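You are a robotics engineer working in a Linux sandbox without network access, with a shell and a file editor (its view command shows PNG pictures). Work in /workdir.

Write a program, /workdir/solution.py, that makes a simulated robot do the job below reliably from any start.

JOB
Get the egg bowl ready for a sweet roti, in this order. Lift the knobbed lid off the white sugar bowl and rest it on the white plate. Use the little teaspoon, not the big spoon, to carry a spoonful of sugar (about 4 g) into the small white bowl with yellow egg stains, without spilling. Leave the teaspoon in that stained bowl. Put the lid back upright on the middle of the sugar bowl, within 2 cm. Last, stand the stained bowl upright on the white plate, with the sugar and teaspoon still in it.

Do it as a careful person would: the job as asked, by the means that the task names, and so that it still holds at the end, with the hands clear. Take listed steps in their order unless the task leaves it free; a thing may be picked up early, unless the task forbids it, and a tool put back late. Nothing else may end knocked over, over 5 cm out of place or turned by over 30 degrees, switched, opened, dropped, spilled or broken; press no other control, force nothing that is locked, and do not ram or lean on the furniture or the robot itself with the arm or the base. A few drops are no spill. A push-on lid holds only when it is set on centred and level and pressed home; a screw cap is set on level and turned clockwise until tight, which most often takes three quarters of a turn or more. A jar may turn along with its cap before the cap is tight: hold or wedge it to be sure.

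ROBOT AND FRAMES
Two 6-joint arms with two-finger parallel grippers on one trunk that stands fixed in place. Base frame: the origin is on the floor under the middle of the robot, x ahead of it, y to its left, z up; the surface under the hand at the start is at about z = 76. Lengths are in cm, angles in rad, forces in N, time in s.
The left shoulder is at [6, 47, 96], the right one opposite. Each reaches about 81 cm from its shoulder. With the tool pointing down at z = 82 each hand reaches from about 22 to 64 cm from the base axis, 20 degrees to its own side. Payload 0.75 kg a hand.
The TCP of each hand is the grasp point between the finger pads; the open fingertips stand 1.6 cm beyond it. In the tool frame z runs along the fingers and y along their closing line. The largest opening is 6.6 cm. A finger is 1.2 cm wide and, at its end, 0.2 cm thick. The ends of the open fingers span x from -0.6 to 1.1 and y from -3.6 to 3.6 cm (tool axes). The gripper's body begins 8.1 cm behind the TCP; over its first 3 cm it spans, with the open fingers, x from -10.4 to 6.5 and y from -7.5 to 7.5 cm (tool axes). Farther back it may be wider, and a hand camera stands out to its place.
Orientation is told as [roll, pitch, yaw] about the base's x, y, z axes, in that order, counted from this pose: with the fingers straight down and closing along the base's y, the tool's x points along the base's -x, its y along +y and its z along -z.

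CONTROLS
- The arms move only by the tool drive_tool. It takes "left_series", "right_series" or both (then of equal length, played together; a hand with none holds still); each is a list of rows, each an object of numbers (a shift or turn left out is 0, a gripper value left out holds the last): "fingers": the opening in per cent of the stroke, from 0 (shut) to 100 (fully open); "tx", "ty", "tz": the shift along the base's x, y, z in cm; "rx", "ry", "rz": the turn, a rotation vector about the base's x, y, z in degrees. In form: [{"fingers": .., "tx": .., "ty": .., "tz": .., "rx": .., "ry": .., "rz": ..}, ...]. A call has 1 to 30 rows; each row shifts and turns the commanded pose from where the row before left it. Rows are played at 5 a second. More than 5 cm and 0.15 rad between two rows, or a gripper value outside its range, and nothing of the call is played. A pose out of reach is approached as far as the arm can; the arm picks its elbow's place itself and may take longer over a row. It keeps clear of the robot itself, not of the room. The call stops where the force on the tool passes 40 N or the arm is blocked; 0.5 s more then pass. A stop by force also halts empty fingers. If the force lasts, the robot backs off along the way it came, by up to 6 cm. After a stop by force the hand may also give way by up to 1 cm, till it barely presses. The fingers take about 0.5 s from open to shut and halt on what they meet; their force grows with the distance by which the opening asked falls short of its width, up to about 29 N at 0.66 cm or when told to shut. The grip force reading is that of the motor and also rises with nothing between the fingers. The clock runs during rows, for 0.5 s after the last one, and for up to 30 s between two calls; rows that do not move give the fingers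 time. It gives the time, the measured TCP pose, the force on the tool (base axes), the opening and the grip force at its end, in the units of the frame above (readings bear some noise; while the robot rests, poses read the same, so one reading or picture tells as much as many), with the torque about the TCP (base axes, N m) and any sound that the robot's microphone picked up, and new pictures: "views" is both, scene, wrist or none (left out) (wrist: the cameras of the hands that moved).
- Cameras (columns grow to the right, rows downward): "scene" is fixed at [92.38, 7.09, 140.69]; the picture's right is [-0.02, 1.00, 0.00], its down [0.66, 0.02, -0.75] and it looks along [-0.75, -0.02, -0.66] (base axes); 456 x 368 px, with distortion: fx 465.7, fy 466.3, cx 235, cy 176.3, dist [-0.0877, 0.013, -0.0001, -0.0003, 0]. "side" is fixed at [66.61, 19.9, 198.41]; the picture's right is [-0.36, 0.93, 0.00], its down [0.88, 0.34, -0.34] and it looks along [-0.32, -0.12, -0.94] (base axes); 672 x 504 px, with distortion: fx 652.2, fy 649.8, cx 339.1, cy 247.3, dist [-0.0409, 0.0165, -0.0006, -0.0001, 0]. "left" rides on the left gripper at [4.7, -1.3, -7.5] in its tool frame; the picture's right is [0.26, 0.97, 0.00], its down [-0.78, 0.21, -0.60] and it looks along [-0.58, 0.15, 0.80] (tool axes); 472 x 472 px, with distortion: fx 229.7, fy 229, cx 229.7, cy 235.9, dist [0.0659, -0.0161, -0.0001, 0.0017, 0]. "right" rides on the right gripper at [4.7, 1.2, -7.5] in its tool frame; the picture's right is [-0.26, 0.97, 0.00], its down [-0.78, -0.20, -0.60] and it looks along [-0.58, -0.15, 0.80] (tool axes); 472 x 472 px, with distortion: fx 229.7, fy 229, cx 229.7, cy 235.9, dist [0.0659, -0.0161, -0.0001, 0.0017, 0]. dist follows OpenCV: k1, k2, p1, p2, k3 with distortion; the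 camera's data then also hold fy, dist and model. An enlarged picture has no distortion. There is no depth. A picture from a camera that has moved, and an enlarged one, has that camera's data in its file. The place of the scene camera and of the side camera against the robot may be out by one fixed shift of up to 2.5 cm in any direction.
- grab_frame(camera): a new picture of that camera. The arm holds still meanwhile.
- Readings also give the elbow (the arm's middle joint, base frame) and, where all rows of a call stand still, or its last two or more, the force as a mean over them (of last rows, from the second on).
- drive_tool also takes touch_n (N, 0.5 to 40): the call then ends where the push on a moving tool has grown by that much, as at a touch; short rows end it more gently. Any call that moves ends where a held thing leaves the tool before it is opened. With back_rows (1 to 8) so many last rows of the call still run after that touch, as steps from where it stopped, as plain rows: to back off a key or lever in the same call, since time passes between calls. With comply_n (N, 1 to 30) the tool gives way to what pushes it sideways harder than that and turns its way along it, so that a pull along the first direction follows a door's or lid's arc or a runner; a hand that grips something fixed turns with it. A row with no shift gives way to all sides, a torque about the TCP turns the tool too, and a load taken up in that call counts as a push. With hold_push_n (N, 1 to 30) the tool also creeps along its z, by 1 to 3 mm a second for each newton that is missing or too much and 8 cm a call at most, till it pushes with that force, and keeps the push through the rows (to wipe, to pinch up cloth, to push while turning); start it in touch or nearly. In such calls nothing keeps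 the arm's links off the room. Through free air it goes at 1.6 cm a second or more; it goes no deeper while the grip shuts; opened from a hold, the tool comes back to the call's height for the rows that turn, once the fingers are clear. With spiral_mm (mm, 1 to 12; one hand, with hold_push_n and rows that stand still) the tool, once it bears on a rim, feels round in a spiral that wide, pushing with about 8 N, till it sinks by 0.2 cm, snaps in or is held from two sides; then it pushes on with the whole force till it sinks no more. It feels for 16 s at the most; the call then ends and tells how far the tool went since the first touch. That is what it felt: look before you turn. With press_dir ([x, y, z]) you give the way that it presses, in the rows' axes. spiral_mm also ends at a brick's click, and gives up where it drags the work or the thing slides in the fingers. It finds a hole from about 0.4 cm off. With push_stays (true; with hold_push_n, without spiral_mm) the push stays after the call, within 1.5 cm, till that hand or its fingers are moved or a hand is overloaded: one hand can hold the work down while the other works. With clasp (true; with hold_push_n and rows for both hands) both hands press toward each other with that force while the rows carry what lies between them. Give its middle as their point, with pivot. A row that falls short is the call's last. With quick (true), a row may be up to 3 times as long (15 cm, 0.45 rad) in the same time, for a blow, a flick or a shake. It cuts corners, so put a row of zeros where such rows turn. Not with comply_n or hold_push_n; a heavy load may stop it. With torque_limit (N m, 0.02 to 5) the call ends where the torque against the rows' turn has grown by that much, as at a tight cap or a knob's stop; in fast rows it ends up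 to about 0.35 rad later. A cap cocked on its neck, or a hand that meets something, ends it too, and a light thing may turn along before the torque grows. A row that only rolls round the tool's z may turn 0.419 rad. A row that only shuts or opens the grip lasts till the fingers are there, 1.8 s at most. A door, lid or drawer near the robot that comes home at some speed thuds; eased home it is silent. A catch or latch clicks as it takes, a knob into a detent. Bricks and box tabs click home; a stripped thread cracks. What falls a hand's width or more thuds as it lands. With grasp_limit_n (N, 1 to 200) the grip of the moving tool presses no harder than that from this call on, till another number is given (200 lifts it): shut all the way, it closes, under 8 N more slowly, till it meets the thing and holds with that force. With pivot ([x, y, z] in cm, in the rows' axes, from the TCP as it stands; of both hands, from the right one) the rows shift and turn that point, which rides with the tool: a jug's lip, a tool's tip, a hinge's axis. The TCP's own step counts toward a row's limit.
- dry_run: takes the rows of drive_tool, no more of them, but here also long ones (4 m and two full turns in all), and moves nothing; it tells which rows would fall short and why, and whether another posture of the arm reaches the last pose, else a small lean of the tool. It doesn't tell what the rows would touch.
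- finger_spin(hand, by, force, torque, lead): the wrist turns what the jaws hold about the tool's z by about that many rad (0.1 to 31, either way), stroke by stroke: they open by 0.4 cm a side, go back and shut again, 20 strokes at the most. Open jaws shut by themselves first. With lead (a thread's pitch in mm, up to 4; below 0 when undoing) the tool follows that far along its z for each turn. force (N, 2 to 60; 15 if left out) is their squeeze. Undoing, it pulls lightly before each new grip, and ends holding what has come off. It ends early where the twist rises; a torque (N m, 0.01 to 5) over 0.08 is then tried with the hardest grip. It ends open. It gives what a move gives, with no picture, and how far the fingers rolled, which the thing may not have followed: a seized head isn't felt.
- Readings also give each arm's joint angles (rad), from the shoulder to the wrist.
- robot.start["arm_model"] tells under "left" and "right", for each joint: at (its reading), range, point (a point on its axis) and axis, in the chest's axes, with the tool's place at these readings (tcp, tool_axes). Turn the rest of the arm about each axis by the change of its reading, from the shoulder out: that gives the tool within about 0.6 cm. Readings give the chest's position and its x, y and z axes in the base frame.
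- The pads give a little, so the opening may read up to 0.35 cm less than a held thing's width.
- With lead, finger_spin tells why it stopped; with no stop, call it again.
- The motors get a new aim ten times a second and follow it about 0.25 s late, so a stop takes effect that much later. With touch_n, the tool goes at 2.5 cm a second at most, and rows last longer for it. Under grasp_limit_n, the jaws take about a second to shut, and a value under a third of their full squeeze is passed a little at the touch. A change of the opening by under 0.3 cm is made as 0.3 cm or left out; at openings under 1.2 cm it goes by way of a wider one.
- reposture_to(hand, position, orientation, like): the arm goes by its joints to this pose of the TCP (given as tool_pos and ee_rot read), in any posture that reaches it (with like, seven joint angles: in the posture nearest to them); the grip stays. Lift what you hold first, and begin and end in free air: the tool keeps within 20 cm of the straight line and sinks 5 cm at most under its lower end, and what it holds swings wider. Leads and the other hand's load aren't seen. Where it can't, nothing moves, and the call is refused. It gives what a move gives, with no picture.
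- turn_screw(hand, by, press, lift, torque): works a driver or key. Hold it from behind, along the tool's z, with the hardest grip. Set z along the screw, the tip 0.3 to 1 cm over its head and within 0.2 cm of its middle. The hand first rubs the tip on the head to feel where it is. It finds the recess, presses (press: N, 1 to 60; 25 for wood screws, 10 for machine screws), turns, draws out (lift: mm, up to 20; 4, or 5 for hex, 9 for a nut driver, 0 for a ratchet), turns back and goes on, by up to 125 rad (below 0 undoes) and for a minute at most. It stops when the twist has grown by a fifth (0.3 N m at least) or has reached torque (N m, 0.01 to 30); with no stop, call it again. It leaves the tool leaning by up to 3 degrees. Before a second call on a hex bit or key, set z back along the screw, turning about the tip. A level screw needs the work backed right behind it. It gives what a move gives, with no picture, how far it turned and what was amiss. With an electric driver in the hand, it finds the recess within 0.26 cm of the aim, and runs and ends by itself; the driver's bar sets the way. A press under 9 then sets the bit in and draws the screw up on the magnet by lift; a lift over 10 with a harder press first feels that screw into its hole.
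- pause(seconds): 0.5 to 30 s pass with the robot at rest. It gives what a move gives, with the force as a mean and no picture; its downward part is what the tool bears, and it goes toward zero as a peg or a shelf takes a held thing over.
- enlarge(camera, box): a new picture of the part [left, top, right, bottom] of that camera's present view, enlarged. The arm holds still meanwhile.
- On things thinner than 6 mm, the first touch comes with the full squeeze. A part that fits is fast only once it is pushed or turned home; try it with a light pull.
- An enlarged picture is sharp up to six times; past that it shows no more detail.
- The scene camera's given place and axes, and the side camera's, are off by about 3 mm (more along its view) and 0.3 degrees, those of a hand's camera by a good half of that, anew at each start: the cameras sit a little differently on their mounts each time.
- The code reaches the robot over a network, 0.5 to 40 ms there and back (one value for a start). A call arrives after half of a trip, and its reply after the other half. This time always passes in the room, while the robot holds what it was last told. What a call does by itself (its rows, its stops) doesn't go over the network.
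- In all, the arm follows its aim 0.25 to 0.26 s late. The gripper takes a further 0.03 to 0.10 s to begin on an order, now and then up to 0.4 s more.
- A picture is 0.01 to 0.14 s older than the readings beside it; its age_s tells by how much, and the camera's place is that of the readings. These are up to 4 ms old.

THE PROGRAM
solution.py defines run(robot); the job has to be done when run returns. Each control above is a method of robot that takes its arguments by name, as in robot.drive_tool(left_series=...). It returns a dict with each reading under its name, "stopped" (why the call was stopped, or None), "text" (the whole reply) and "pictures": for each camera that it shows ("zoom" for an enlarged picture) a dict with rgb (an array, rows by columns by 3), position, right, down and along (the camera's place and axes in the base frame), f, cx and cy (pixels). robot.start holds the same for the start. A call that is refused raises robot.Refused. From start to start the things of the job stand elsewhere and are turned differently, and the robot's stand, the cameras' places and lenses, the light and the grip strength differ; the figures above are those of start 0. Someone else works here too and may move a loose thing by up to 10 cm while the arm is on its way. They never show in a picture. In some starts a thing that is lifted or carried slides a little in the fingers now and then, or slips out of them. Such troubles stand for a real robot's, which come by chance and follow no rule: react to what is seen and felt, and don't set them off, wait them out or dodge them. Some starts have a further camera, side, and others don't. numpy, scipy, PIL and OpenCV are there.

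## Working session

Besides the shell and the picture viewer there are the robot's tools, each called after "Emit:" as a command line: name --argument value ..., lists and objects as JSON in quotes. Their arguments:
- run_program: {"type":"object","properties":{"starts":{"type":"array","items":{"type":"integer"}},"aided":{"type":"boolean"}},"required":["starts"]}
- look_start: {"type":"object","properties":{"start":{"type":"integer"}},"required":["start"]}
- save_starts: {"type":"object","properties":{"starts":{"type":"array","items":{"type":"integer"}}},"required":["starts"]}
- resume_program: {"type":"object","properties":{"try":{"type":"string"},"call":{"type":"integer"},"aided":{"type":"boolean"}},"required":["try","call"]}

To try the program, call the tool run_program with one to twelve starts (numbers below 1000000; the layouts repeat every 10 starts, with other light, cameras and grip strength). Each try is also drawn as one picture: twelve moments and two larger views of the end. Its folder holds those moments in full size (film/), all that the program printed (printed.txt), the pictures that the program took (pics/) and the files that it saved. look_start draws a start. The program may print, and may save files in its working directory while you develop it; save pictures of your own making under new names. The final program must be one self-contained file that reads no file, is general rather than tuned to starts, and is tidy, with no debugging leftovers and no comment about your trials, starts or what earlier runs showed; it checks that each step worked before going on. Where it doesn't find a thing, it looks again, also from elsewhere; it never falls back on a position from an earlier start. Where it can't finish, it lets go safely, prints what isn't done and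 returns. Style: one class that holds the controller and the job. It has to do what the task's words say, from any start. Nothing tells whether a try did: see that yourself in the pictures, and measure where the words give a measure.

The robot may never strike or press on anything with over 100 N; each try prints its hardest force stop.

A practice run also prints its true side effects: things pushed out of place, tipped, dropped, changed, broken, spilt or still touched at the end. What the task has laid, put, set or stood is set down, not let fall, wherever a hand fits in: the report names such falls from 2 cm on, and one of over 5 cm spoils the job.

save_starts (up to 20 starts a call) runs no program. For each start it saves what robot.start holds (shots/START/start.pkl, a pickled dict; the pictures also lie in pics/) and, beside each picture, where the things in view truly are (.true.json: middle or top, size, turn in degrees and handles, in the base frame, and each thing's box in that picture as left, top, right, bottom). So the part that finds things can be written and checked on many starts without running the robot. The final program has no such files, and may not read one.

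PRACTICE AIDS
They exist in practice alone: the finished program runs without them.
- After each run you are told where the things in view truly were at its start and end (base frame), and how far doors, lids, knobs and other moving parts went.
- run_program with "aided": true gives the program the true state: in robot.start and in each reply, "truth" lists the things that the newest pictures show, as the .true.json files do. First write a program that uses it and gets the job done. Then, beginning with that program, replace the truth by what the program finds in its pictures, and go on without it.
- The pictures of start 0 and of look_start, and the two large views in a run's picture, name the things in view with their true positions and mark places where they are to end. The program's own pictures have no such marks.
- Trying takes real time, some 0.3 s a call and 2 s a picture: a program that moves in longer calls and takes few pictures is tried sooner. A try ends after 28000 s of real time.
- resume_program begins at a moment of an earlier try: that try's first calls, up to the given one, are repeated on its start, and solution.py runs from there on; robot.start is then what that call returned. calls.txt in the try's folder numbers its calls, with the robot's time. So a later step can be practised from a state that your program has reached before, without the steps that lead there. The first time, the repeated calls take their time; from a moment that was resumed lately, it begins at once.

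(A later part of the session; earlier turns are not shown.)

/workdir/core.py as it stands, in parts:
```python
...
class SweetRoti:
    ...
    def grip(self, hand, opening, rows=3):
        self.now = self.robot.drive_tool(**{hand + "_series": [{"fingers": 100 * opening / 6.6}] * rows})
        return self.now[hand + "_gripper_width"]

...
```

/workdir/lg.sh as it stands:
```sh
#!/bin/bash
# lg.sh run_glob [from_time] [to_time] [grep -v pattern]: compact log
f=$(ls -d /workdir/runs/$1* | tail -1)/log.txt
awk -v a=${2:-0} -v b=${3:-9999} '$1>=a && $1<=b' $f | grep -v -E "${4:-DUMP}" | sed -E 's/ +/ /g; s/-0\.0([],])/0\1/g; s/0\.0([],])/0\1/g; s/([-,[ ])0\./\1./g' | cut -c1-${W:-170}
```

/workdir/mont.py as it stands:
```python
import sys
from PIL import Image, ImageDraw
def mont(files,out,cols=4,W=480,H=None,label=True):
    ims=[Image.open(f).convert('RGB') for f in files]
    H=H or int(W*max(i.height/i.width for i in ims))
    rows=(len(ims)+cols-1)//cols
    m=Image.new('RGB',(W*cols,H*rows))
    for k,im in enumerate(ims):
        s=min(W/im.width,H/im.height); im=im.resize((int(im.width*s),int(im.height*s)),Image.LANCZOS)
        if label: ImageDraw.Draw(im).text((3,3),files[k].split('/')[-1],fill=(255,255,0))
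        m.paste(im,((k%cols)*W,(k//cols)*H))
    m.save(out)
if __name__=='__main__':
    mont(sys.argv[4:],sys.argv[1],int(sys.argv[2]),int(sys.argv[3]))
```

Emit:
run_program --starts '[0,1,2,3,4,5,6,7,8,9]' --aided true

```text
start 0: the program ran to its end; ended at 249 s after 173 calls; force stops 0; side effects: none; picture: runs/018_start0/film.png
truly, at the start (base frame, cm): sugar bowl lid middle [43.0, -15.0, 83.6], turned 90.0 degrees; used plate middle [38.9, 25.7, 77.0], turned 125.0 degrees; teaspoon middle [35.0, 0.5, 76.7], turned 59.0 degrees; sugar bowl middle [43.0, -15.0, 79.2], turned 90.0 degrees; small white bowl middle [49.0, -1.9, 79.1], turned 90.0 degrees; steel spoon middle [55.4, -8.8, 76.7], turned 27.0 degrees; eggshell chip middle [52.0, 6.6, 76.2], turned 90.0 degrees; square steel pan middle [66.0, 7.4, 81.0], turned 56.0 degrees; big-blistered roti middle [62.3, -33.2, 80.4]
truly, at the end (base frame, cm): sugar bowl lid middle [43.2, -15.1, 83.6], turned 88.0 degrees; used plate middle [38.9, 25.7, 77.0], turned 125.0 degrees; teaspoon middle [39.4, 22.7, 81.4], turned 99.0 degrees; sugar bowl middle [43.1, -15.0, 79.2], turned 88.0 degrees; small white bowl middle [38.5, 25.8, 79.7], turned 107.0 degrees; dough ball middle [39.5, 49.1, 78.1]; dough ball middle [39.2, 57.6, 78.1]; dough ball middle [47.9, 49.5, 78.1]; gas knob middle [29.3, -49.3, 66.0], turned to 0.0 degrees (shut 0.0, open 150.0); dough tray middle [43.5, 58.0, 76.9], turned 92.0 degrees; dough ball middle [47.6, 58.0, 78.1]; dough ball middle [39.0, 66.2, 78.1]; big-blistered roti middle [62.3, -33.2, 80.4]; dough ball middle [47.4, 66.6, 78.1]; dark-freckled roti middle [61.7, -49.7, 80.3]
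truly, parts that move: gas knob turns from 0 (shut) to 150 (open) degrees: 0 at the start, 0 to 0 on the way, 0 at the end
Done.

start 1: the program ran to its end; ended at 180 s after 108 calls; force stops 0; side effects: none; picture: runs/018_start1/film.png
truly, at the start (base frame, cm): sugar bowl lid middle [48.0, -10.0, 83.6], turned 90.0 degrees; used plate middle [45.2, 27.2, 77.0], turned 10.0 degrees; teaspoon middle [38.1, -0.5, 76.7], turned 75.0 degrees; sugar bowl middle [48.0, -10.0, 79.2], turned 90.0 degrees; small white bowl middle [54.0, 3.1, 79.1], turned 90.0 degrees; steel spoon middle [60.4, -3.8, 76.7], turned 27.0 degrees; eggshell chip middle [57.0, 11.6, 76.2], turned 90.0 degrees; big-blistered roti middle [67.3, -28.2, 80.4]
truly, at the end (base frame, cm): sugar bowl lid middle [45.5, 27.1, 78.4], turned 109.0 degrees; used plate middle [45.2, 27.2, 77.0], turned 10.0 degrees; teaspoon middle [55.7, 0.0, 80.9], turned 110.0 degrees; sugar bowl middle [48.0, -10.0, 79.2], turned 91.0 degrees; small white bowl middle [54.0, 3.1, 79.1], turned 90.0 degrees; dough ball middle [44.5, 54.1, 78.1]; gas knob middle [34.3, -44.3, 66.0], turned to 0.0 degrees (shut 0.0, open 150.0); dough ball middle [44.2, 62.6, 78.1]; dough ball middle [52.9, 54.5, 78.1]; dough tray middle [48.5, 63.0, 76.9], turned 92.0 degrees; dough ball middle [52.6, 63.0, 78.1]
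truly, parts that move: gas knob turns from 0 (shut) to 150 (open) degrees: 0 at the start, 0 to 0 on the way, 0 at the end
Setback: the right arm does not reach.
Setback: the right arm does not reach.
Setback: the right arm does not reach.
Setback: the right arm does not reach.
Setback: the right arm does not reach.
Setback: the right arm does not reach.
Stopped because the right arm does not reach. Not done: carry a spoonful of sugar into the egg bowl and leave the teaspoon there; put the lid back on the sugar bowl; stand the egg bowl on the plate; make sure that everything is in its place.

start 2: the program ran to its end; ended at 343 s after 236 calls; force stops 2, the hardest at 52 N; side effects: none; picture: runs/018_start2/film.png
truly, at the start (base frame, cm): sugar bowl lid middle [43.0, -15.0, 83.6], turned 90.0 degrees; used plate middle [36.1, 25.2, 77.0], turned -77.0 degrees; teaspoon middle [33.5, -11.4, 76.7], turned 86.0 degrees; sugar bowl middle [43.0, -15.0, 79.2], turned 90.0 degrees; small white bowl middle [49.0, -1.9, 79.1], turned 90.0 degrees; eggshell chip middle [52.0, 6.6, 76.2], turned 90.0 degrees; steel spoon middle [55.4, -8.8, 76.7], turned 27.0 degrees; big-blistered roti middle [62.3, -33.2, 80.4]; square steel pan middle [66.0, 7.4, 81.0], turned 56.0 degrees
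truly, at the end (base frame, cm): sugar bowl lid middle [43.0, -15.0, 83.6], turned 79.0 degrees; used plate middle [36.1, 25.2, 77.0], turned -77.0 degrees; teaspoon middle [36.8, 21.7, 81.4], turned 100.0 degrees; sugar bowl middle [43.0, -15.0, 79.2], turned 90.0 degrees; small white bowl middle [36.1, 24.8, 79.7], turned 101.0 degrees; dough ball middle [39.5, 49.1, 78.1]; dough ball middle [39.2, 57.6, 78.1]; dough ball middle [47.9, 49.5, 78.1]; dough tray middle [43.5, 58.0, 76.9], turned 92.0 degrees; gas knob middle [29.3, -49.3, 66.0], turned to 0.0 degrees (shut 0.0, open 150.0); dough ball middle [47.6, 58.0, 78.1]; dough ball middle [39.0, 66.2, 78.1]; big-blistered roti middle [62.3, -33.2, 80.4]; dough ball middle [47.4, 66.6, 78.1]; dark-freckled roti middle [61.7, -49.7, 80.3]
truly, parts that move: gas knob turns from 0 (shut) to 150 (open) degrees: 0 at the start, 0 to 0 on the way, 0 at the end
Setback: the fingers missed the teaspoon.
Setback: the fingers missed the teaspoon.
Done.

start 3: the program ran to its end; ended at 262 s after 192 calls; force stops 0; side effects: none; picture: runs/018_start3/film.png
truly, at the start (base frame, cm): sugar bowl lid middle [43.0, -15.0, 83.6], turned 90.0 degrees; used plate middle [41.7, 22.0, 77.0], turned 166.0 degrees; teaspoon middle [32.7, -1.9, 76.7], turned -124.0 degrees; sugar bowl middle [43.0, -15.0, 79.2], turned 90.0 degrees; small white bowl middle [49.0, -1.9, 79.1], turned 90.0 degrees; steel spoon middle [55.4, -8.8, 76.7], turned 27.0 degrees; eggshell chip middle [52.0, 6.6, 76.2], turned 90.0 degrees; big-blistered roti middle [62.3, -33.2, 80.4]; square steel pan middle [66.0, 7.4, 81.0], turned 56.0 degrees; dough ball middle [39.5, 49.1, 78.1]
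truly, at the end (base frame, cm): sugar bowl lid middle [41.8, 22.0, 78.4], turned 114.0 degrees; used plate middle [41.7, 22.0, 77.0], turned 166.0 degrees; teaspoon middle [32.7, -1.9, 76.7], turned -124.0 degrees; sugar bowl middle [43.0, -15.0, 79.2], turned 90.0 degrees; small white bowl middle [49.0, -1.9, 79.1], turned 90.0 degrees; dough ball middle [39.5, 49.1, 78.1]; dough ball middle [39.2, 57.6, 78.1]; dough ball middle [47.9, 49.5, 78.1]; dough tray middle [43.5, 58.0, 76.9], turned 92.0 degrees; gas knob middle [29.3, -49.3, 66.0], turned to 0.0 degrees (shut 0.0, open 150.0); dough ball middle [47.6, 58.0, 78.1]; big-blistered roti middle [62.3, -33.2, 80.4]
truly, parts that move: gas knob turns from 0 (shut) to 150 (open) degrees: 0 at the start, 0 to 0 on the way, 0 at the end
Setback: the teaspoon is not where it was.
Setback: the fingers missed the teaspoon.
Setback: the fingers missed the teaspoon.
Setback: the fingers missed the teaspoon.
Setback: the fingers missed the teaspoon.
Setback: the fingers missed the teaspoon.
Stopped because the fingers missed the teaspoon. Not done: carry a spoonful of sugar into the egg bowl and leave the teaspoon there; put the lid back on the sugar bowl; stand the egg bowl on the plate; make sure that everything is in its place.

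start 4: the program ran to its end; ended at 74 s after 59 calls; force stops 0; side effects: none; picture: runs/018_start4/film.png
truly, at the start (base frame, cm): sugar bowl lid middle [43.0, -20.0, 83.6], turned 90.0 degrees; used plate middle [35.1, 12.2, 77.0], turned -92.0 degrees; teaspoon middle [34.7, -15.9, 76.7], turned -94.0 degrees; sugar bowl middle [43.0, -20.0, 79.2], turned 90.0 degrees; small white bowl middle [49.0, -6.9, 79.1], turned 90.0 degrees; big-blistered roti middle [62.3, -38.2, 80.4]; dark-freckled roti middle [61.7, -54.7, 80.3]; steel spoon middle [55.4, -13.8, 76.7], turned 27.0 degrees; eggshell chip middle [52.0, 1.6, 76.2], turned 90.0 degrees; large square roti middle [79.0, -34.6, 80.3]; fried dough scrap middle [76.6, -23.1, 79.8], turned 90.0 degrees; gas knob middle [29.3, -54.3, 66.0], turned to 0.0 degrees (shut 0.0, open 150.0); iron griddle middle [75.8, -55.3, 78.8], turned 90.0 degrees
truly, at the end (base frame, cm): sugar bowl lid middle [35.4, 12.5, 78.4], turned 117.0 degrees; used plate middle [35.1, 12.2, 77.0], turned -92.0 degrees; teaspoon middle [34.7, -15.9, 76.7], turned -94.0 degrees; sugar bowl middle [43.0, -20.0, 79.2], turned 90.0 degrees; small white bowl middle [49.0, -6.9, 79.1], turned 90.0 degrees; dough ball middle [39.5, 44.1, 78.1]; dough ball middle [39.2, 52.6, 78.1]; dough ball middle [47.9, 44.5, 78.1]; dough tray middle [43.5, 53.0, 76.9], turned 92.0 degrees; dough ball middle [39.0, 61.2, 78.1]; dough ball middle [47.6, 53.0, 78.1]; gas knob middle [29.3, -54.3, 66.0], turned to 0.0 degrees (shut 0.0, open 150.0); dough ball middle [47.4, 61.6, 78.1]; big-blistered roti middle [62.3, -38.2, 80.4]
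truly, parts that move: gas knob turns from 0 (shut) to 150 (open) degrees: 0 at the start, 0 to 0 on the way, 0 at the end
Setback: there is no room to turn the teaspoon round.
Setback: 100.15151515151516 is not a number from 0 to 100.
Setback: 100.15151515151516 is not a number from 0 to 100.
Setback: 100.15151515151516 is not a number from 0 to 100.
Setback: 100.15151515151516 is not a number from 0 to 100.
Setback: 100.15151515151516 is not a number from 0 to 100.
Stopped because 100.15151515151516 is not a number from 0 to 100. Not done: carry a spoonful of sugar into the egg bowl and leave the teaspoon there; put the lid back on the sugar bowl; stand the egg bowl on the plate; make sure that everything is in its place.

start 5: the program ran to its end; ended at 298 s after 253 calls; force stops 0; side effects: none; picture: runs/018_start5/film.png
truly, at the start (base frame, cm): sugar bowl lid middle [43.0, -10.0, 83.6], turned 90.0 degrees; used plate middle [39.5, 32.4, 77.0], turned -36.0 degrees; teaspoon middle [33.3, 8.3, 76.7], turned 85.0 degrees; sugar bowl middle [43.0, -10.0, 79.2], turned 90.0 degrees; small white bowl middle [49.0, 3.1, 79.1], turned 90.0 degrees; steel spoon middle [55.4, -3.8, 76.7], turned 27.0 degrees; eggshell chip middle [52.0, 11.6, 76.2], turned 90.0 degrees; big-blistered roti middle [62.3, -28.2, 80.4]; square steel pan middle [66.0, 12.4, 81.0], turned 56.0 degrees
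truly, at the end (base frame, cm): sugar bowl lid middle [42.9, -10.1, 83.6], turned 86.0 degrees; used plate middle [39.5, 32.4, 77.0], turned -36.0 degrees; teaspoon middle [40.6, 29.0, 81.5], turned 103.0 degrees; sugar bowl middle [42.9, -10.0, 79.2], turned 90.0 degrees; small white bowl middle [39.7, 32.3, 79.7], turned 112.0 degrees; dough ball middle [39.5, 54.1, 78.1]; gas knob middle [29.3, -44.3, 66.0], turned to 0.0 degrees (shut 0.0, open 150.0); dough ball middle [47.9, 54.5, 78.1]; dough ball middle [39.2, 62.6, 78.1]; dough tray middle [43.5, 63.0, 76.9], turned 92.0 degrees; dough ball middle [47.6, 63.0, 78.1]; dough ball middle [39.0, 71.2, 78.1]; dark-freckled roti middle [61.7, -44.7, 80.3]; big-blistered roti middle [62.3, -28.2, 80.4]
truly, parts that move: gas knob turns from 0 (shut) to 150 (open) degrees: 0 at the start, 0 to 0 on the way, 0 at the end
Setback: the teaspoon is not in the egg bowl.
Setback: the teaspoon is not in the egg bowl.
Setback: the teaspoon is not in the egg bowl.
Setback: the teaspoon is not in the egg bowl.
Setback: the teaspoon is not in the egg bowl.
Setback: the teaspoon is not in the egg bowl.
Stopped because the teaspoon is not in the egg bowl. Not done: make sure that everything is in its place.

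start 6: the program ran to its end; ended at 351 s after 244 calls; force stops 0; side effects: none; picture: runs/018_start6/film.png
truly, at the start (base frame, cm): sugar bowl lid middle [43.0, -15.0, 83.6], turned 90.0 degrees; used plate middle [41.3, 22.6, 77.0], turned 150.0 degrees; teaspoon middle [32.3, -0.3, 76.7], turned 86.0 degrees; sugar bowl middle [43.0, -15.0, 79.2], turned 90.0 degrees; small white bowl middle [49.0, -1.9, 79.1], turned 90.0 degrees; eggshell chip middle [52.0, 6.6, 76.2], turned 90.0 degrees; steel spoon middle [55.4, -8.8, 76.7], turned 27.0 degrees
truly, at the end (base frame, cm): sugar bowl lid middle [41.5, 22.5, 78.4], turned 115.0 degrees; used plate middle [41.3, 22.6, 77.0], turned 150.0 degrees; teaspoon middle [49.1, -5.5, 80.9], turned 85.0 degrees; sugar bowl middle [43.0, -15.0, 79.2], turned 90.0 degrees; small white bowl middle [49.0, -1.9, 79.1], turned 90.0 degrees; dough ball middle [39.5, 49.1, 78.1]; dough ball middle [39.2, 57.6, 78.1]; dough ball middle [47.9, 49.5, 78.1]; dough tray middle [43.5, 58.0, 76.9], turned 92.0 degrees; gas knob middle [29.3, -49.3, 66.0], turned to 0.0 degrees (shut 0.0, open 150.0); dough ball middle [47.6, 58.0, 78.1]; dough ball middle [39.0, 66.2, 78.1]; big-blistered roti middle [62.3, -33.2, 80.4]; dough ball middle [47.4, 66.6, 78.1]; dark-freckled roti middle [61.7, -49.7, 80.3]
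truly, parts that move: gas knob turns from 0 (shut) to 150 (open) degrees: 0 at the start, 0 to 0 on the way, 0 at the end
Setback: the fingers missed the teaspoon.
Setback: the fingers missed the teaspoon.
Setback: the fingers missed the teaspoon.
Setback: the fingers missed the teaspoon.
Setback: the fingers missed the teaspoon.
Setback: the fingers missed the teaspoon.
Stopped because the fingers missed the teaspoon. Not done: carry a spoonful of sugar into the egg bowl and leave the teaspoon there; put the lid back on the sugar bowl; stand the egg bowl on the plate; make sure that everything is in its place.

start 7: the program ran to its end; ended at 373 s after 238 calls; force stops 0; side effects: none; picture: runs/018_start7/film.png
truly, at the start (base frame, cm): sugar bowl lid middle [43.0, -15.0, 83.6], turned 90.0 degrees; used plate middle [40.0, 20.4, 77.0], turned -175.0 degrees; teaspoon middle [33.2, -2.1, 76.7], turned 125.0 degrees; sugar bowl middle [43.0, -15.0, 79.2], turned 90.0 degrees; small white bowl middle [49.0, -1.9, 79.1], turned 90.0 degrees; eggshell chip middle [52.0, 6.6, 76.2], turned 90.0 degrees; steel spoon middle [55.4, -8.8, 76.7], turned 27.0 degrees
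truly, at the end (base frame, cm): sugar bowl lid middle [43.1, -15.1, 83.6], turned 90.0 degrees; used plate middle [40.0, 20.4, 77.0], turned -175.0 degrees; teaspoon middle [42.4, 16.8, 81.7], turned 117.0 degrees; sugar bowl middle [43.0, -15.0, 79.2], turned 90.0 degrees; small white bowl middle [40.2, 20.2, 79.7], turned 102.0 degrees; dough ball middle [39.5, 49.1, 78.1]; dough ball middle [39.2, 57.6, 78.1]; dough ball middle [47.9, 49.5, 78.1]; dough tray middle [43.5, 58.0, 76.9], turned 92.0 degrees; gas knob middle [29.3, -49.3, 66.0], turned to 0.0 degrees (shut 0.0, open 150.0); dough ball middle [47.6, 58.0, 78.1]; dough ball middle [39.0, 66.2, 78.1]; big-blistered roti middle [62.3, -33.2, 80.4]; dough ball middle [47.4, 66.6, 78.1]; dark-freckled roti middle [61.7, -49.7, 80.3]
truly, parts that move: gas knob turns from 0 (shut) to 150 (open) degrees: 0 at the start, 0 to 0 on the way, 0 at the end
Setback: the teaspoon is not where it was.
Setback: the right arm does not reach.
Setback: the right arm does not reach.
Setback: the right arm does not reach.
Setback: the right arm does not reach.
Done.

start 8: the program ran to its end; ended at 93 s after 66 calls; force stops 0; side effects: none; picture: runs/018_start8/film.png
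truly, at the start (base frame, cm): sugar bowl lid middle [43.0, -15.0, 83.6], turned 90.0 degrees; used plate middle [40.7, 16.3, 77.0], turned -5.0 degrees; teaspoon middle [32.2, -8.3, 76.7], turned -60.0 degrees; sugar bowl middle [43.0, -15.0, 79.2], turned 90.0 degrees; small white bowl middle [49.0, -1.9, 79.1], turned 90.0 degrees; eggshell chip middle [52.0, 6.6, 76.2], turned 90.0 degrees; square steel pan middle [66.0, 7.4, 81.0], turned 56.0 degrees; steel spoon middle [55.4, -8.8, 76.7], turned 27.0 degrees; dough ball middle [39.5, 49.1, 78.1]
truly, at the end (base frame, cm): sugar bowl lid middle [40.7, 16.3, 78.4], turned 117.0 degrees; used plate middle [40.7, 16.3, 77.0], turned -5.0 degrees; teaspoon middle [32.2, -8.3, 76.7], turned -60.0 degrees; sugar bowl middle [43.0, -15.0, 79.2], turned 90.0 degrees; small white bowl middle [49.0, -1.9, 79.1], turned 90.0 degrees; dough tray middle [43.5, 58.0, 76.9], turned 92.0 degrees; gas knob middle [29.3, -49.3, 66.0], turned to 0.0 degrees (shut 0.0, open 150.0); big-blistered roti middle [62.3, -33.2, 80.4]; dark-freckled roti middle [61.7, -49.7, 80.3]
truly, parts that move: gas knob turns from 0 (shut) to 150 (open) degrees: 0 at the start, 0 to 0 on the way, 0 at the end
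Setback: the teaspoon is not where it was.
Setback: 100.15151515151516 is not a number from 0 to 100.
Setback: 100.15151515151516 is not a number from 0 to 100.
Setback: 100.15151515151516 is not a number from 0 to 100.
Setback: 100.15151515151516 is not a number from 0 to 100.
Setback: 100.15151515151516 is not a number from 0 to 100.
Stopped because 100.15151515151516 is not a number from 0 to 100. Not done: carry a spoonful of sugar into the egg bowl and leave the teaspoon there; put the lid back on the sugar bowl; stand the egg bowl on the plate; make sure that everything is in its place.

start 9: the program ran to its end; ended at 116 s after 97 calls; force stops 1, the hardest at 43 N; side effects: none; picture: runs/018_start9/film.png
truly, at the start (base frame, cm): sugar bowl lid middle [43.0, -15.0, 83.6], turned 90.0 degrees; used plate middle [36.8, 21.5, 77.0], turned -95.0 degrees; teaspoon middle [33.6, -1.9, 76.7], turned 121.0 degrees; sugar bowl middle [43.0, -15.0, 79.2], turned 90.0 degrees; small white bowl middle [49.0, -1.9, 79.1], turned 90.0 degrees; eggshell chip middle [52.0, 6.6, 76.2], turned 90.0 degrees; steel spoon middle [55.4, -8.8, 76.7], turned 27.0 degrees; square steel pan middle [66.0, 7.4, 81.0], turned 56.0 degrees; big-blistered roti middle [62.3, -33.2, 80.4]; dough ball middle [39.5, 49.1, 78.1]; dough ball middle [47.9, 49.5, 78.1]
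truly, at the end (base frame, cm): sugar bowl lid middle [37.0, 21.3, 78.4], turned 110.0 degrees; used plate middle [36.8, 21.5, 77.0], turned -95.0 degrees; teaspoon middle [34.0, -1.5, 76.7], turned 123.0 degrees; sugar bowl middle [42.9, -14.9, 79.2], turned 89.0 degrees; small white bowl middle [49.0, -1.9, 79.1], turned 90.0 degrees; dough ball middle [39.5, 49.1, 78.1]; dough ball middle [39.2, 57.6, 78.1]; dough ball middle [47.9, 49.5, 78.1]; dough tray middle [43.5, 58.0, 76.9], turned 92.0 degrees; dough ball middle [39.0, 66.2, 78.1]; gas knob middle [29.3, -49.3, 66.0], turned to 0.0 degrees (shut 0.0, open 150.0); big-blistered roti middle [62.3, -33.2, 80.4]; dark-freckled roti middle [61.7, -49.7, 80.3]
truly, parts that move: gas knob turns from 0 (shut) to 150 (open) degrees: 0 at the start, 0 to 0 on the way, 0 at the end
Setback: the fingers missed the teaspoon.
Setback: the teaspoon is out of reach.
Setback: the teaspoon is out of reach.
Setback: the teaspoon is out of reach.
Setback: the teaspoon is out of reach.
Setback: the teaspoon is out of reach.
Stopped because the teaspoon is out of reach. Not done: carry a spoonful of sugar into the egg bowl and leave the teaspoon there; put the lid back on the sugar bowl; stand the egg bowl on the plate; make sure that everything is in its place.
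```

```bash
cd /workdir
sed -i 's/^        s.logf=open(.log.txt.,.w.); /        core.print=lambda *a:s.log("PRINT",*a); s.logf=open("log.txt","w"); /' dev.py
sed -i 's/\[{"fingers": 100 \* opening \/ 6.6}\]/[{"fingers": min(100 * opening \/ 6.6, 100)}]/' core.py
only(){ sed -E 's/ (plate|lid|pot|bowl)\[[^]]*\](t[0-9/]*)?//g'; }
for n in 3 2; do echo == $n; ./lg.sh 018_start$n 60 135 "DUMP|sight_in|grip . 6.6|teaspoon True" | only | head -48; done
```

```text
== 3
 61.3 go l [41.6,22.1,80] err [.26,-.17,.36] F [-5.0,5.0,9.0] w 1.87 dt 2
 62.6 grip l 3.2 3.17
 64.8 go l [39.4,23.5,82.2] err [.02,-.01,.21] F [9.0,-4.0,-13.0] w 3.17 dt 2
 66.5 go l [39.6,23.3,86.6] err [-.04,-.04,0] F [1.0,-2.0,-14.0] w 3.17 dt 2
 67.8 obs 30 left bowl .58/91 lid .59/71 pot .70/35 -plate .37/38 st .8 | spoon[1.0,.6,0]
 67.8 obs 31 scene -lid .38/106 plate .97/74 spoon .57/76 st .4 | spoon[1.0,.6,0]
 67.8 obs 32 scene -lid .36/106 plate .96/75 spoon .50/98 st .4 | spoon[1.0,.6,0]
 67.8 FIND 33 scene lid True .72/1.0 .70/1.0 .00/0.0 .23/1.0 .86/1.0 .88/1.0 .69/1.0 [42.5,21.9,77.1] plate
 67.8 obs 34 scene bowl .78/116 lid .86/111 pot .83/146 plate .99/75 spoon .44/147 st .5 | spoon[1.0,.6,0]
 67.8 > add_sugar
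 67.8 obs 35 scene bowl .76/113 lid .88/48 pot .79/100 plate .99/31 spoon .47/147 st .7 | spoon[1.0,.6,0]
 67.8 > take_spoon
 67.8 obs 36 scene bowl .76/113 lid .89/48 pot .80/100 plate .99/31 spoon .48/147 st .6 | spoon[.9,.5,0]
 67.8 > turn_spoon
 67.8 > pick left spoon [-.6,0,0] 0
 76.6 go l [33.8,-1.1,88.5] err [-.15,-.26,.28] F [-10,20,0] w 6.55 dt 9
 76.6 obs 37 left bowl .78/52 -pot .94/13 -spoon .33/140 st 1.0 | spoon[1.0,.5,0]
 76.6 obs 38 scene bowl .75/113 lid .89/49 pot .81/98 plate .99/31 spoon .48/147 st .5 | spoon[1.0,.5,0]
 78.3 grip l 2.6 2.57
 80.1 go l [33.9,-1.1,81.6] err [-.02,-.02,.01] F [2.0,-3.0,6.0] w 2.57 dt 2
 80.1 obs 39 left -bowl .21/4 -spoon .35/123 st 1.4 | spoon[1.0,.5,0]
 80.1 obs 40 scene bowl .75/113 lid .89/48 pot .82/97 plate .99/31 spoon .49/147 st .5 | spoon[1.0,.5,0]
 81.6 go l [33.8,-1.1,79.1] err [.08,-.03,.05] F [2.0,-3.0,5.0] w 2.57 dt 2
 81.6 obs 41 left -spoon .31/117 st .4 | spoon[1.0,.5,0]
 81.6 obs 42 scene bowl .76/113 lid .92/47 pot .83/98 plate .99/31 -spoon .33/147 st .4 | spoon[1.0,.5,0]
 81.6 FIND 43 scene spoon True .34/1.0 .33/1.0 .30/1.0 .21/1.0 .55/1.0 .65/1.0 [46.1,-12.1,81.7] pot
 81.6 SETBACK pick the teaspoon is not where it was
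 81.6 > regroup
 85.7 grip l 2.6 2.57
 87.0 go l [33.8,-1.1,82.4] err [.04,-.07,-.04] F [1.0,0,-9.0] w 2.57 dt 1
 88.5 go l [33.3,-.1,89.3] err [-.09,.04,-.1] F [4.0,-7.0,-6.0] w 2.57 dt 2
 97.2 go l [25.0,38.0,102.0] err [.08,0,-.06] F [10,-6.0,4.0] w 6.55 dt 7
 98.0 obs 44 scene bowl .78/116 lid .85/111 pot .84/142 plate .99/74 spoon .65/67 st .4 | spoon[13.1,-10.6,5.5]t48/0 bowl[.3
 98.0 > add_sugar
 98.0 obs 45 scene bowl .78/113 pot .86/141 spoon .60/72 st .4 | spoon[13.1,-10.5,5.5]t48/0
 98.0 > take_spoon
 98.0 obs 46 scene bowl .79/113 pot .86/142 spoon .61/74 st .3 | spoon[13.1,-10.5,5.5]t48/0
 98.0 > pick right spoon [-2.8,.73]
 102.9 go r [40.9,-17.2,97.5] err [.05,-.04,.11] F [-13.0,-12.0,-3.0] w 6.6 dt 5
 102.9 obs 47 right bowl .77/70 pot .53/205 -spoon .19/140 st 1.6 | spoon[13.3,-10.4,5.5]t48/0
 109.5 go r [46.9,-11.3,96.5] err [-.25,.06,-.06] F [-18.0,-15.0,-4.0] w 6.6 dt 7
 109.5 obs 48 right bowl .96/42 pot .88/182 -spoon .19/151 st 1.7 | spoon[13.5,-10.4,5.5]t48/0
 109.5 obs 49 scene bowl .79/115 pot .86/142 spoon .61/74 st .3 | spoon[13.4,-10.4,5.5]t48/0
 111.6 grip r 2.6 2.59
 113.3 go r [46.9,-11.4,89.5] err [.11,.03,.09] F [1.0,2.0,6.0] w 2.59 dt 2
 113.3 obs 50 right bowl .80/36 pot .78/68 -spoon .19/135 st 1.4 | spoon[13.5,-10.3,5.5]t48/0
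 113.3 obs 51 scene bowl .78/115 pot .86/138 spoon .60/75 st .3 | spoon[13.5,-10.3,5.5]t48/0
 115.3 go r [47.2,-11.1,87.0] err [.1,-.1,.01] F [2.0,2.0,6.0] w 2.59 dt 2
== 2
 61.0 go l [34.2,27.1,86.9] err [-.02,-.07,.05] F [5.0,-3.0,-12.0] w 3.12 dt 2
 61.9 obs 20 left -bowl .00/7 lid .74/78 plate .84/45 st .9 | spoon[.1,.5,0]
 61.9 obs 21 scene -bowl .99/3 lid .84/109 plate .95/78 st .7 | spoon[.2,.5,0]
 61.9 obs 22 scene -bowl .98/10 lid .83/109 plate .95/78 st .4 | spoon[.2,.5,0]
 61.9 obs 23 scene bowl .96/113 lid .82/109 pot .87/154 plate .96/68 spoon .55/119 st .4 | spoon[.2,.5,0]
 61.9 > add_sugar
 61.9 obs 24 scene bowl .95/113 pot .82/155 spoon .53/119 st .8 | spoon[.2,.5,0]
 61.9 > take_spoon
 61.9 obs 25 scene bowl .95/113 pot .83/156 spoon .53/120 st .6 | spoon[.2,.5,0]
 61.9 > pick right spoon [-2.8,.73]
 66.9 go l [25.0,38.0,102.0] err [-.07,-.16,.01] F [1.0,-3.0,-10] w 6.6 dt 5
 71.3 go r [31.8,-13.3,97.5] err [.09,.14,0] F [-10,-13.0,-3.0] w 6.6 dt 4
 71.3 obs 26 right bowl .84/125 pot .81/155 plate .97/22 spoon .64/140 st .9 | spoon[.1,.5,0]
 75.7 go r [33.3,-16.4,87.9] err [.07,.07,.09] F [11.0,8.0,-6.0] w 6.6 dt 4
 75.7 obs 27 right bowl .61/56 lid .54/120 pot .84/98 plate .63/138 spoon .62/116 st .9 | spoon[.1,.5,0]
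 77.4 grip r 2.6 2.61
 80.1 go r [33.2,-17.1,80.7] err [.09,-.08,-.04] F [3.0,2.0,6.0] w 2.61 dt 3
 80.1 obs 28 right -lid .28/46 -pot .74/5 plate .58/43 spoon .51/133 st 1.3 | spoon[.1,.5,0]
 80.1 obs 29 scene -bowl .98/7 lid .83/109 plate .95/78 st .3 | spoon[.1,.5,0]
 82.3 go r [33.3,-15.4,78.8] err [.15,-.02,.08] F [-8.0,-7.0,7.0] w 2.61 dt 2
 82.3 obs 30 right -lid .33/37 plate .73/39 spoon .56/136 st 1.1 | spoon[.1,.5,0]
 84.9 go r [33.4,-14.4,77.5] err [.28,-.04,.3] F [-11.0,-13.0,18.0] w 2.64 dt 3
 85.7 grip r 0 1.83
 86.9 grip r 2.6 2.64
 89.0 go r [33.3,-16.7,80.3] err [.09,-.11,.45] F [9.0,8.0,-10] w 2.64 dt 2
 90.5 go r [35.0,-15.7,87.8] err [-.02,-.08,.48] F [4.0,4.0,-10] w 2.64 dt 2
 92.3 SETBACK pick the fingers missed the teaspoon
 92.3 > regroup
 97.9 go r [34.5,-18.3,90.6] err [.03,-.13,.42] F [12.0,9.0,-7.0] w 6.6 dt 2
 99.4 go r [34.2,-18.1,97.9] err [-.16,-.05,.38] F [2.0,4.0,-8.0] w 6.6 dt 2
 105.9 go r [25.0,-38.0,102.0] err [.18,-.06,.59] F [2.0,0,-9.0] w 6.6 dt 5
 105.9 obs 31 scene bowl .95/113 lid .82/109 pot .85/155 plate .96/68 spoon .48/119 st .3 | spoon[0,.4,0]
 105.9 > add_sugar
 105.9 obs 32 scene bowl .95/113 pot .86/154 spoon .55/119 st .6 | spoon[0,.4,0]
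 105.9 > take_spoon
 105.9 obs 33 scene bowl .95/113 pot .86/154 spoon .54/119 st .5 | spoon[0,.4,0]
 105.9 > pick right spoon [-2.8,.73]
 110.7 go r [33.2,-16.4,87.9] err [.02,-.18,.46] F [-1.0,-2.0,4.0] w 6.6 dt 5
 110.7 obs 34 right bowl .62/58 lid .50/122 pot .85/88 plate .67/139 spoon .63/116 st 1.2 | spoon[0,.4,0]
 112.4 grip r 2.6 2.61
 116.5 go r [33.2,-17.1,80.7] err [0,0,.3] F [-8.0,-7.0,6.0] w 2.61 dt 4
 116.5 obs 35 right -lid .32/51 -pot .95/4 plate .61/39 spoon .53/138 st .6 | spoon[0,.4,0]
 119.7 go r [33.3,-15.4,78.8] err [0,-.06,.13] F [-8.0,-6.0,6.0] w 2.61 dt 3
 119.7 obs 36 right -lid .32/37 plate .68/42 spoon .61/141 st .9 | spoon[0,.4,0]
 122.5 go r [33.4,-14.4,77.5] err [.2,-.15,.31] F [-13.0,-15.0,17.0] w 2.64 dt 3
 123.3 grip r 0 1.56
 124.5 grip r 2.6 2.52
 126.6 go r [33.4,-16.9,80.4] err [.04,-.24,.54] F [9.0,9.0,-11.0] w 2.55 dt 2
```

```bash
cd /workdir && R=runs/018_start3; Q=runs/018_start2; python mont.py pics/a.png 3 520 $R/o036* $R/o039* $R/o043* $R/o030* $Q/o030* $Q/o025*;  ./lg.sh 018_start3 0 30 "DUMP|sight_in|go |grip" | cut -c1-150 | head -24
```

```text
 9.6 obs 1 scene |
 9.6 FIND 2 scene bowl True .80/0.8 .39/1.0 .44/1.0 .45/1.0 [48.6,-2.2,76.0] None
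 9.6 obs 3 scene bowl .79/113 st .2 | bowl[-.4,-.3,0]
 9.6 FIND 4 scene pot True .78/1.0 .35/1.0 .38/1.0 .36/1.0 [42.5,-15.4,76.0] None
 9.6 obs 5 scene bowl .78/113 lid .77/93 pot .76/68 st .4 | lid[-.4,-.4,0] pot[-.5,-.4,0] bowl[-.4,-.3,0]
 9.6 FIND 6 scene plate True .98/1.0 .98/1.0 .27/1.0 .98/1.0 [41.6,21.8,76.0] None
 9.6 obs 7 scene bowl .78/112 lid .83/69 pot .70/44 plate .99/36 st .8 | lid[-.2,-.3,0] plate[-.1,-.2,0] pot[-.2,-.3,.1] bowl[-.1,-.2,-.1]
 9.6 teaspoon False .31+0.57 [35.6,1.1,76.0]
 9.6 teaspoon False .31+0.53 [37.3,3.4,76.0]
 9.6 FIND 8 scene spoon False .43/1.0 .40/1.0 .57/1.0 .53/1.0 
 9.6 obs 9 side bowl .94/48 lid .78/90 pot .90/125 plate .98/27 st 1.8 | lid[0,0,0] plate[0,0,0] pot[0,0,.1] bowl[0,0,-.1]
 9.6 teaspoon False .34+0.58 [34.4,0,76.0]
 9.6 teaspoon False .29+0.57 [35.3,1.4,76.0]
 9.6 teaspoon False .24+0.63 [31.6,-3.1,76.0]
 9.6 FIND 10 side spoon False .58/1.0 .57/1.0 .39/1.0 .63/1.0 
 9.6 obs 11 scene bowl .73/113 lid .88/93 pot .78/67 st .5 | lid[0,0,0] plate[0,0,0] pot[0,0,.1] bowl[0,0,-.1]
 9.6 teaspoon False .21+0.52 [32.7,-2.3,76.0]
 9.6 FIND 12 scene spoon False .52/1.0 .44/1.0 .35/1.0 .21/1.0 
 9.6 obs 13 side bowl .96/33 lid .81/97 pot .93/132 st .7 | lid[0,0,0] plate[0,0,0] pot[0,0,.1] bowl[0,0,-.1]
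 9.6 teaspoon False .20+0.67 [31.6,-3.4,76.0]
 9.6 FIND 14 side spoon False .67/0.9 .18/1.0 .19/1.0 .17/1.0 
 9.6 obs 15 scene -bowl .98/14 plate .96/74 st .6 | lid[0,0,0] plate[0,0,0] pot[0,0,.1] bowl[0,0,-.1]
 9.6 teaspoon False .29+0.61 [35.9,1.7,76.0]
 9.6 FIND 16 scene spoon False .45/1.0 .31/1.0 .61/0.8 .30/1.0 
```

View /workdir/pics/a.png

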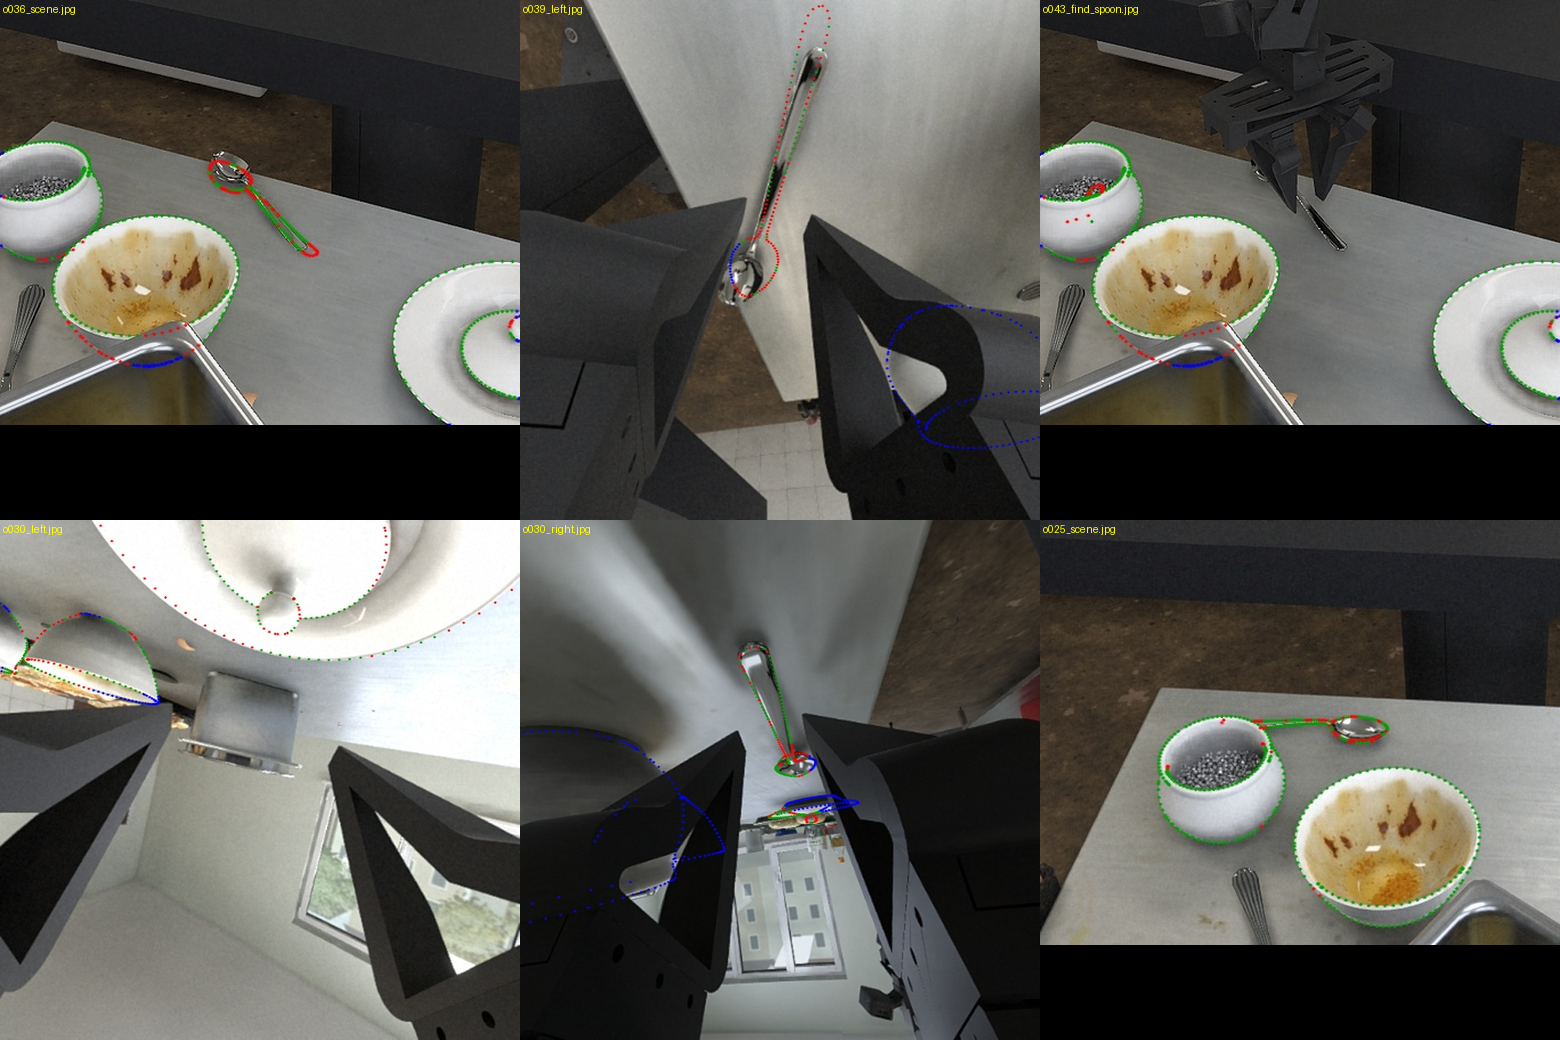

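```bash
cd /workdir && cat >> lg.sh <<'EOF'
EOF
cat > sp.sh <<'EOF'
#!/bin/bash
# like lg.sh, only the error of one thing ($K, default spoon)
K=${K:-spoon}; O=$(echo "plate lid pot bowl spoon" | tr ' ' '\n' | grep -v $K | paste -sd'|')
W=400 /workdir/lg.sh "$1" $2 $3 "${4:-DUMP|sight_in|grip . 6.6|teaspoon True}" | sed -E "s/ ($O)\[[^]]*\](t[0-9/]*)?//g" | cut -c1-150
EOF
chmod +x sp.sh
for n in 6 5 1 7 8 9; do echo == $n; grep -E "SETBACK" runs/018_start$n/log.txt | head -2 | sed -E 's/ +/ /g'; done
echo; ./sp.sh 018_start6 155 182 | tail -16; echo; ./sp.sh 018_start5 225 270 "DUMP|go |grip" | head -14; echo;  ./sp.sh 018_start9 80 100 | head -12
```

```text
== 6
 196.3 SETBACK pick the fingers missed the teaspoon
 226.8 SETBACK pick the fingers missed the teaspoon
== 5
 275.6 SETBACK check_result the teaspoon is not in the egg bowl
 279.7 SETBACK check_result the teaspoon is not in the egg bowl
== 1
 138.3 SETBACK lay_spoon the right arm does not reach
 148.1 SETBACK pour the right arm does not reach
== 7
 86.2 SETBACK pick the teaspoon is not where it was
 211.0 SETBACK lay_spoon the right arm does not reach
== 8
 74.7 SETBACK pick the teaspoon is not where it was
== 9
 92.1 SETBACK pick the fingers missed the teaspoon
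 100.3 SETBACK turn_spoon the teaspoon is out of reach

 168.4 go r [48.1,-8.1,85.4] err [-.13,.15,.01] F [-8.0,-11.0,2.0] w .65 dt 6
 169.7 go r [48.1,-8.1,84.4] err [-.05,-.18,-.17] F [1.0,3.0,6.0] w .65 dt 1
 171.4 grip r 2.0 1.94
 173.4 go r [45.8,-8.9,86.8] err [-.06,-.12,.04] F [10,11.0,-8.0] w 1.94 dt 2
 174.7 go r [46.3,-9.9,93.6] err [-.03,-.06,.26] F [4.0,3.0,-7.0] w 1.94 dt 1
 175.8 obs 49 right bowl .73/65 lid .74/116 pot .94/36 plate .95/94 spoon .50/140 st 1.2 | spoon[.3,-.8,.2]t37/37
 175.8 obs 50 scene bowl .90/142 lid .69/101 pot .88/157 plate .91/86 -spoon .30/155 st .9 | spoon[.2,-.9,.5]t37/37
 175.8 teaspoon False .53+0.46 [55.9,-8.9,76.0]
 175.8 teaspoon False .51+0.50 [56.7,-8.4,76.0]
 175.8 FIND 51 scene spoon True .46/1.0 .68/1.0 .41/1.0 .50/1.0 .68/1.0 .34/1.0 .29/1.0 .63/1.0 [45.4,-19.0,82.0] pot
 175.8 > take_spoon
 175.8 obs 52 scene bowl .90/142 lid .70/82 pot .87/157 plate .91/59 spoon .63/84 st .4 | spoon[-3.5,-13.0,1.5]t53/37
 175.8 > pick right spoon [-2.8,.73]
 181.3 go r [45.8,-19.4,96.8] err [.04,-.04,-.04] F [-18.0,-13.0,-5.0] w 6.6 dt 6
 181.3 obs 53 right bowl .81/110 lid .73/119 pot .84/179 plate .96/69 -spoon .22/119 st 1.6 | spoon[-3.5,-12.9,1.5]t53/37
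 181.3 obs 54 scene bowl .85/123 -lid .01/4 pot .87/157 plate .97/34 spoon .63/86 st .4 | spoon[-3.5,-13.0,1.5]t53/37

 230.5 obs 64 left -bowl .73/14 lid .72/75 pot .75/25 spoon .58/58 st 1.1 | spoon[.6,.2,.2]t38/43
 230.5 obs 65 scene bowl .89/103 lid .85/102 pot .71/88 -spoon .22/153 st .9 | spoon[.6,.2,.2]t38/43
 230.5 obs 66 scene bowl .90/115 lid .84/101 pot .76/88 plate .98/24 -spoon .22/153 st .5 | spoon[.6,.2,.2]t38/43
 230.5 obs 67 scene bowl .87/115 lid .78/101 pot .81/88 plate .94/76 -spoon .25/153 st .3 | spoon[.6,.2,.2]t38/43
 230.5 obs 68 scene bowl .91/115 lid .82/101 pot .76/87 plate .99/35 -spoon .21/153 st .7 | spoon[.6,.2,.2]t38/43
 230.5 teaspoon False .48+0.58 [56.0,-3.9,76.0]
 230.5 teaspoon False .48+0.45 [54.0,-4.7,76.0]
 230.5 teaspoon True .44+0.59 [57.2,-3.0,76.0]
 230.5 FIND 69 scene spoon True .58/1.0 .62/1.0 .45/1.0 .59/1.0 .62/1.0 .62/1.0 .26/1.0 .40/1.0 .26/1.0 [56.5,-3.4,76.0] None
 230.5 > move bowl plate
 230.5 obs 70 scene bowl .91/31 plate .92/73 st .3 | spoon[7.3,-2.4,-4.4]t0/43
 230.5 obs 71 scene bowl .91/115 lid .84/100 pot .73/88 plate .99/25 spoon .56/140 st .3 | spoon[7.3,-2.4,-4.4]t0/43
 230.5 > pick left bowl [.31,1.57,0] 1.5707963267948966
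 230.5 > sight_in left

 80.5 grip r 2.6 2.6
 82.2 go r [33.8,-4.3,81.5] err [-.16,.02,-.07] F [3.0,5.0,6.0] w 2.6 dt 2
 82.2 obs 32 right plate .67/19 -spoon .37/138 st .9 | spoon[-.7,-.9,0]
 82.2 obs 33 scene bowl .86/130 lid .85/82 -pot .32/131 plate .96/30 spoon .60/149 st .3 | spoon[-.7,-.9,0]
 83.9 go r [33.4,-3.7,79.1] err [.05,.01,0] F [-9.0,-14.0,5.0] w 2.6 dt 2
 83.9 obs 34 right -plate .46/14 -spoon .35/123 st 1.0 | spoon[-.7,-.9,0]
 83.9 obs 35 scene bowl .86/130 lid .85/82 -pot .30/130 plate .96/30 spoon .45/149 st .2 | spoon[-.7,-.9,0]
 86.1 go r [33.2,-3.3,77.5] err [.32,-.14,.93] F [-10,-18.0,17.0] w 2.73 dt 2
 86.9 grip r 0 1.95
 88.1 grip r 2.6 2.62
 89.6 go r [34.1,-4.2,81.9] err [.25,-.29,1.49] F [12.0,14.0,-6.0] w 2.65 dt 2
 91.1 go r [33.2,-5.1,90.1] err [.05,-.41,1.27] F [-2.0,-2.0,-8.0] w 2.65 dt 2
```

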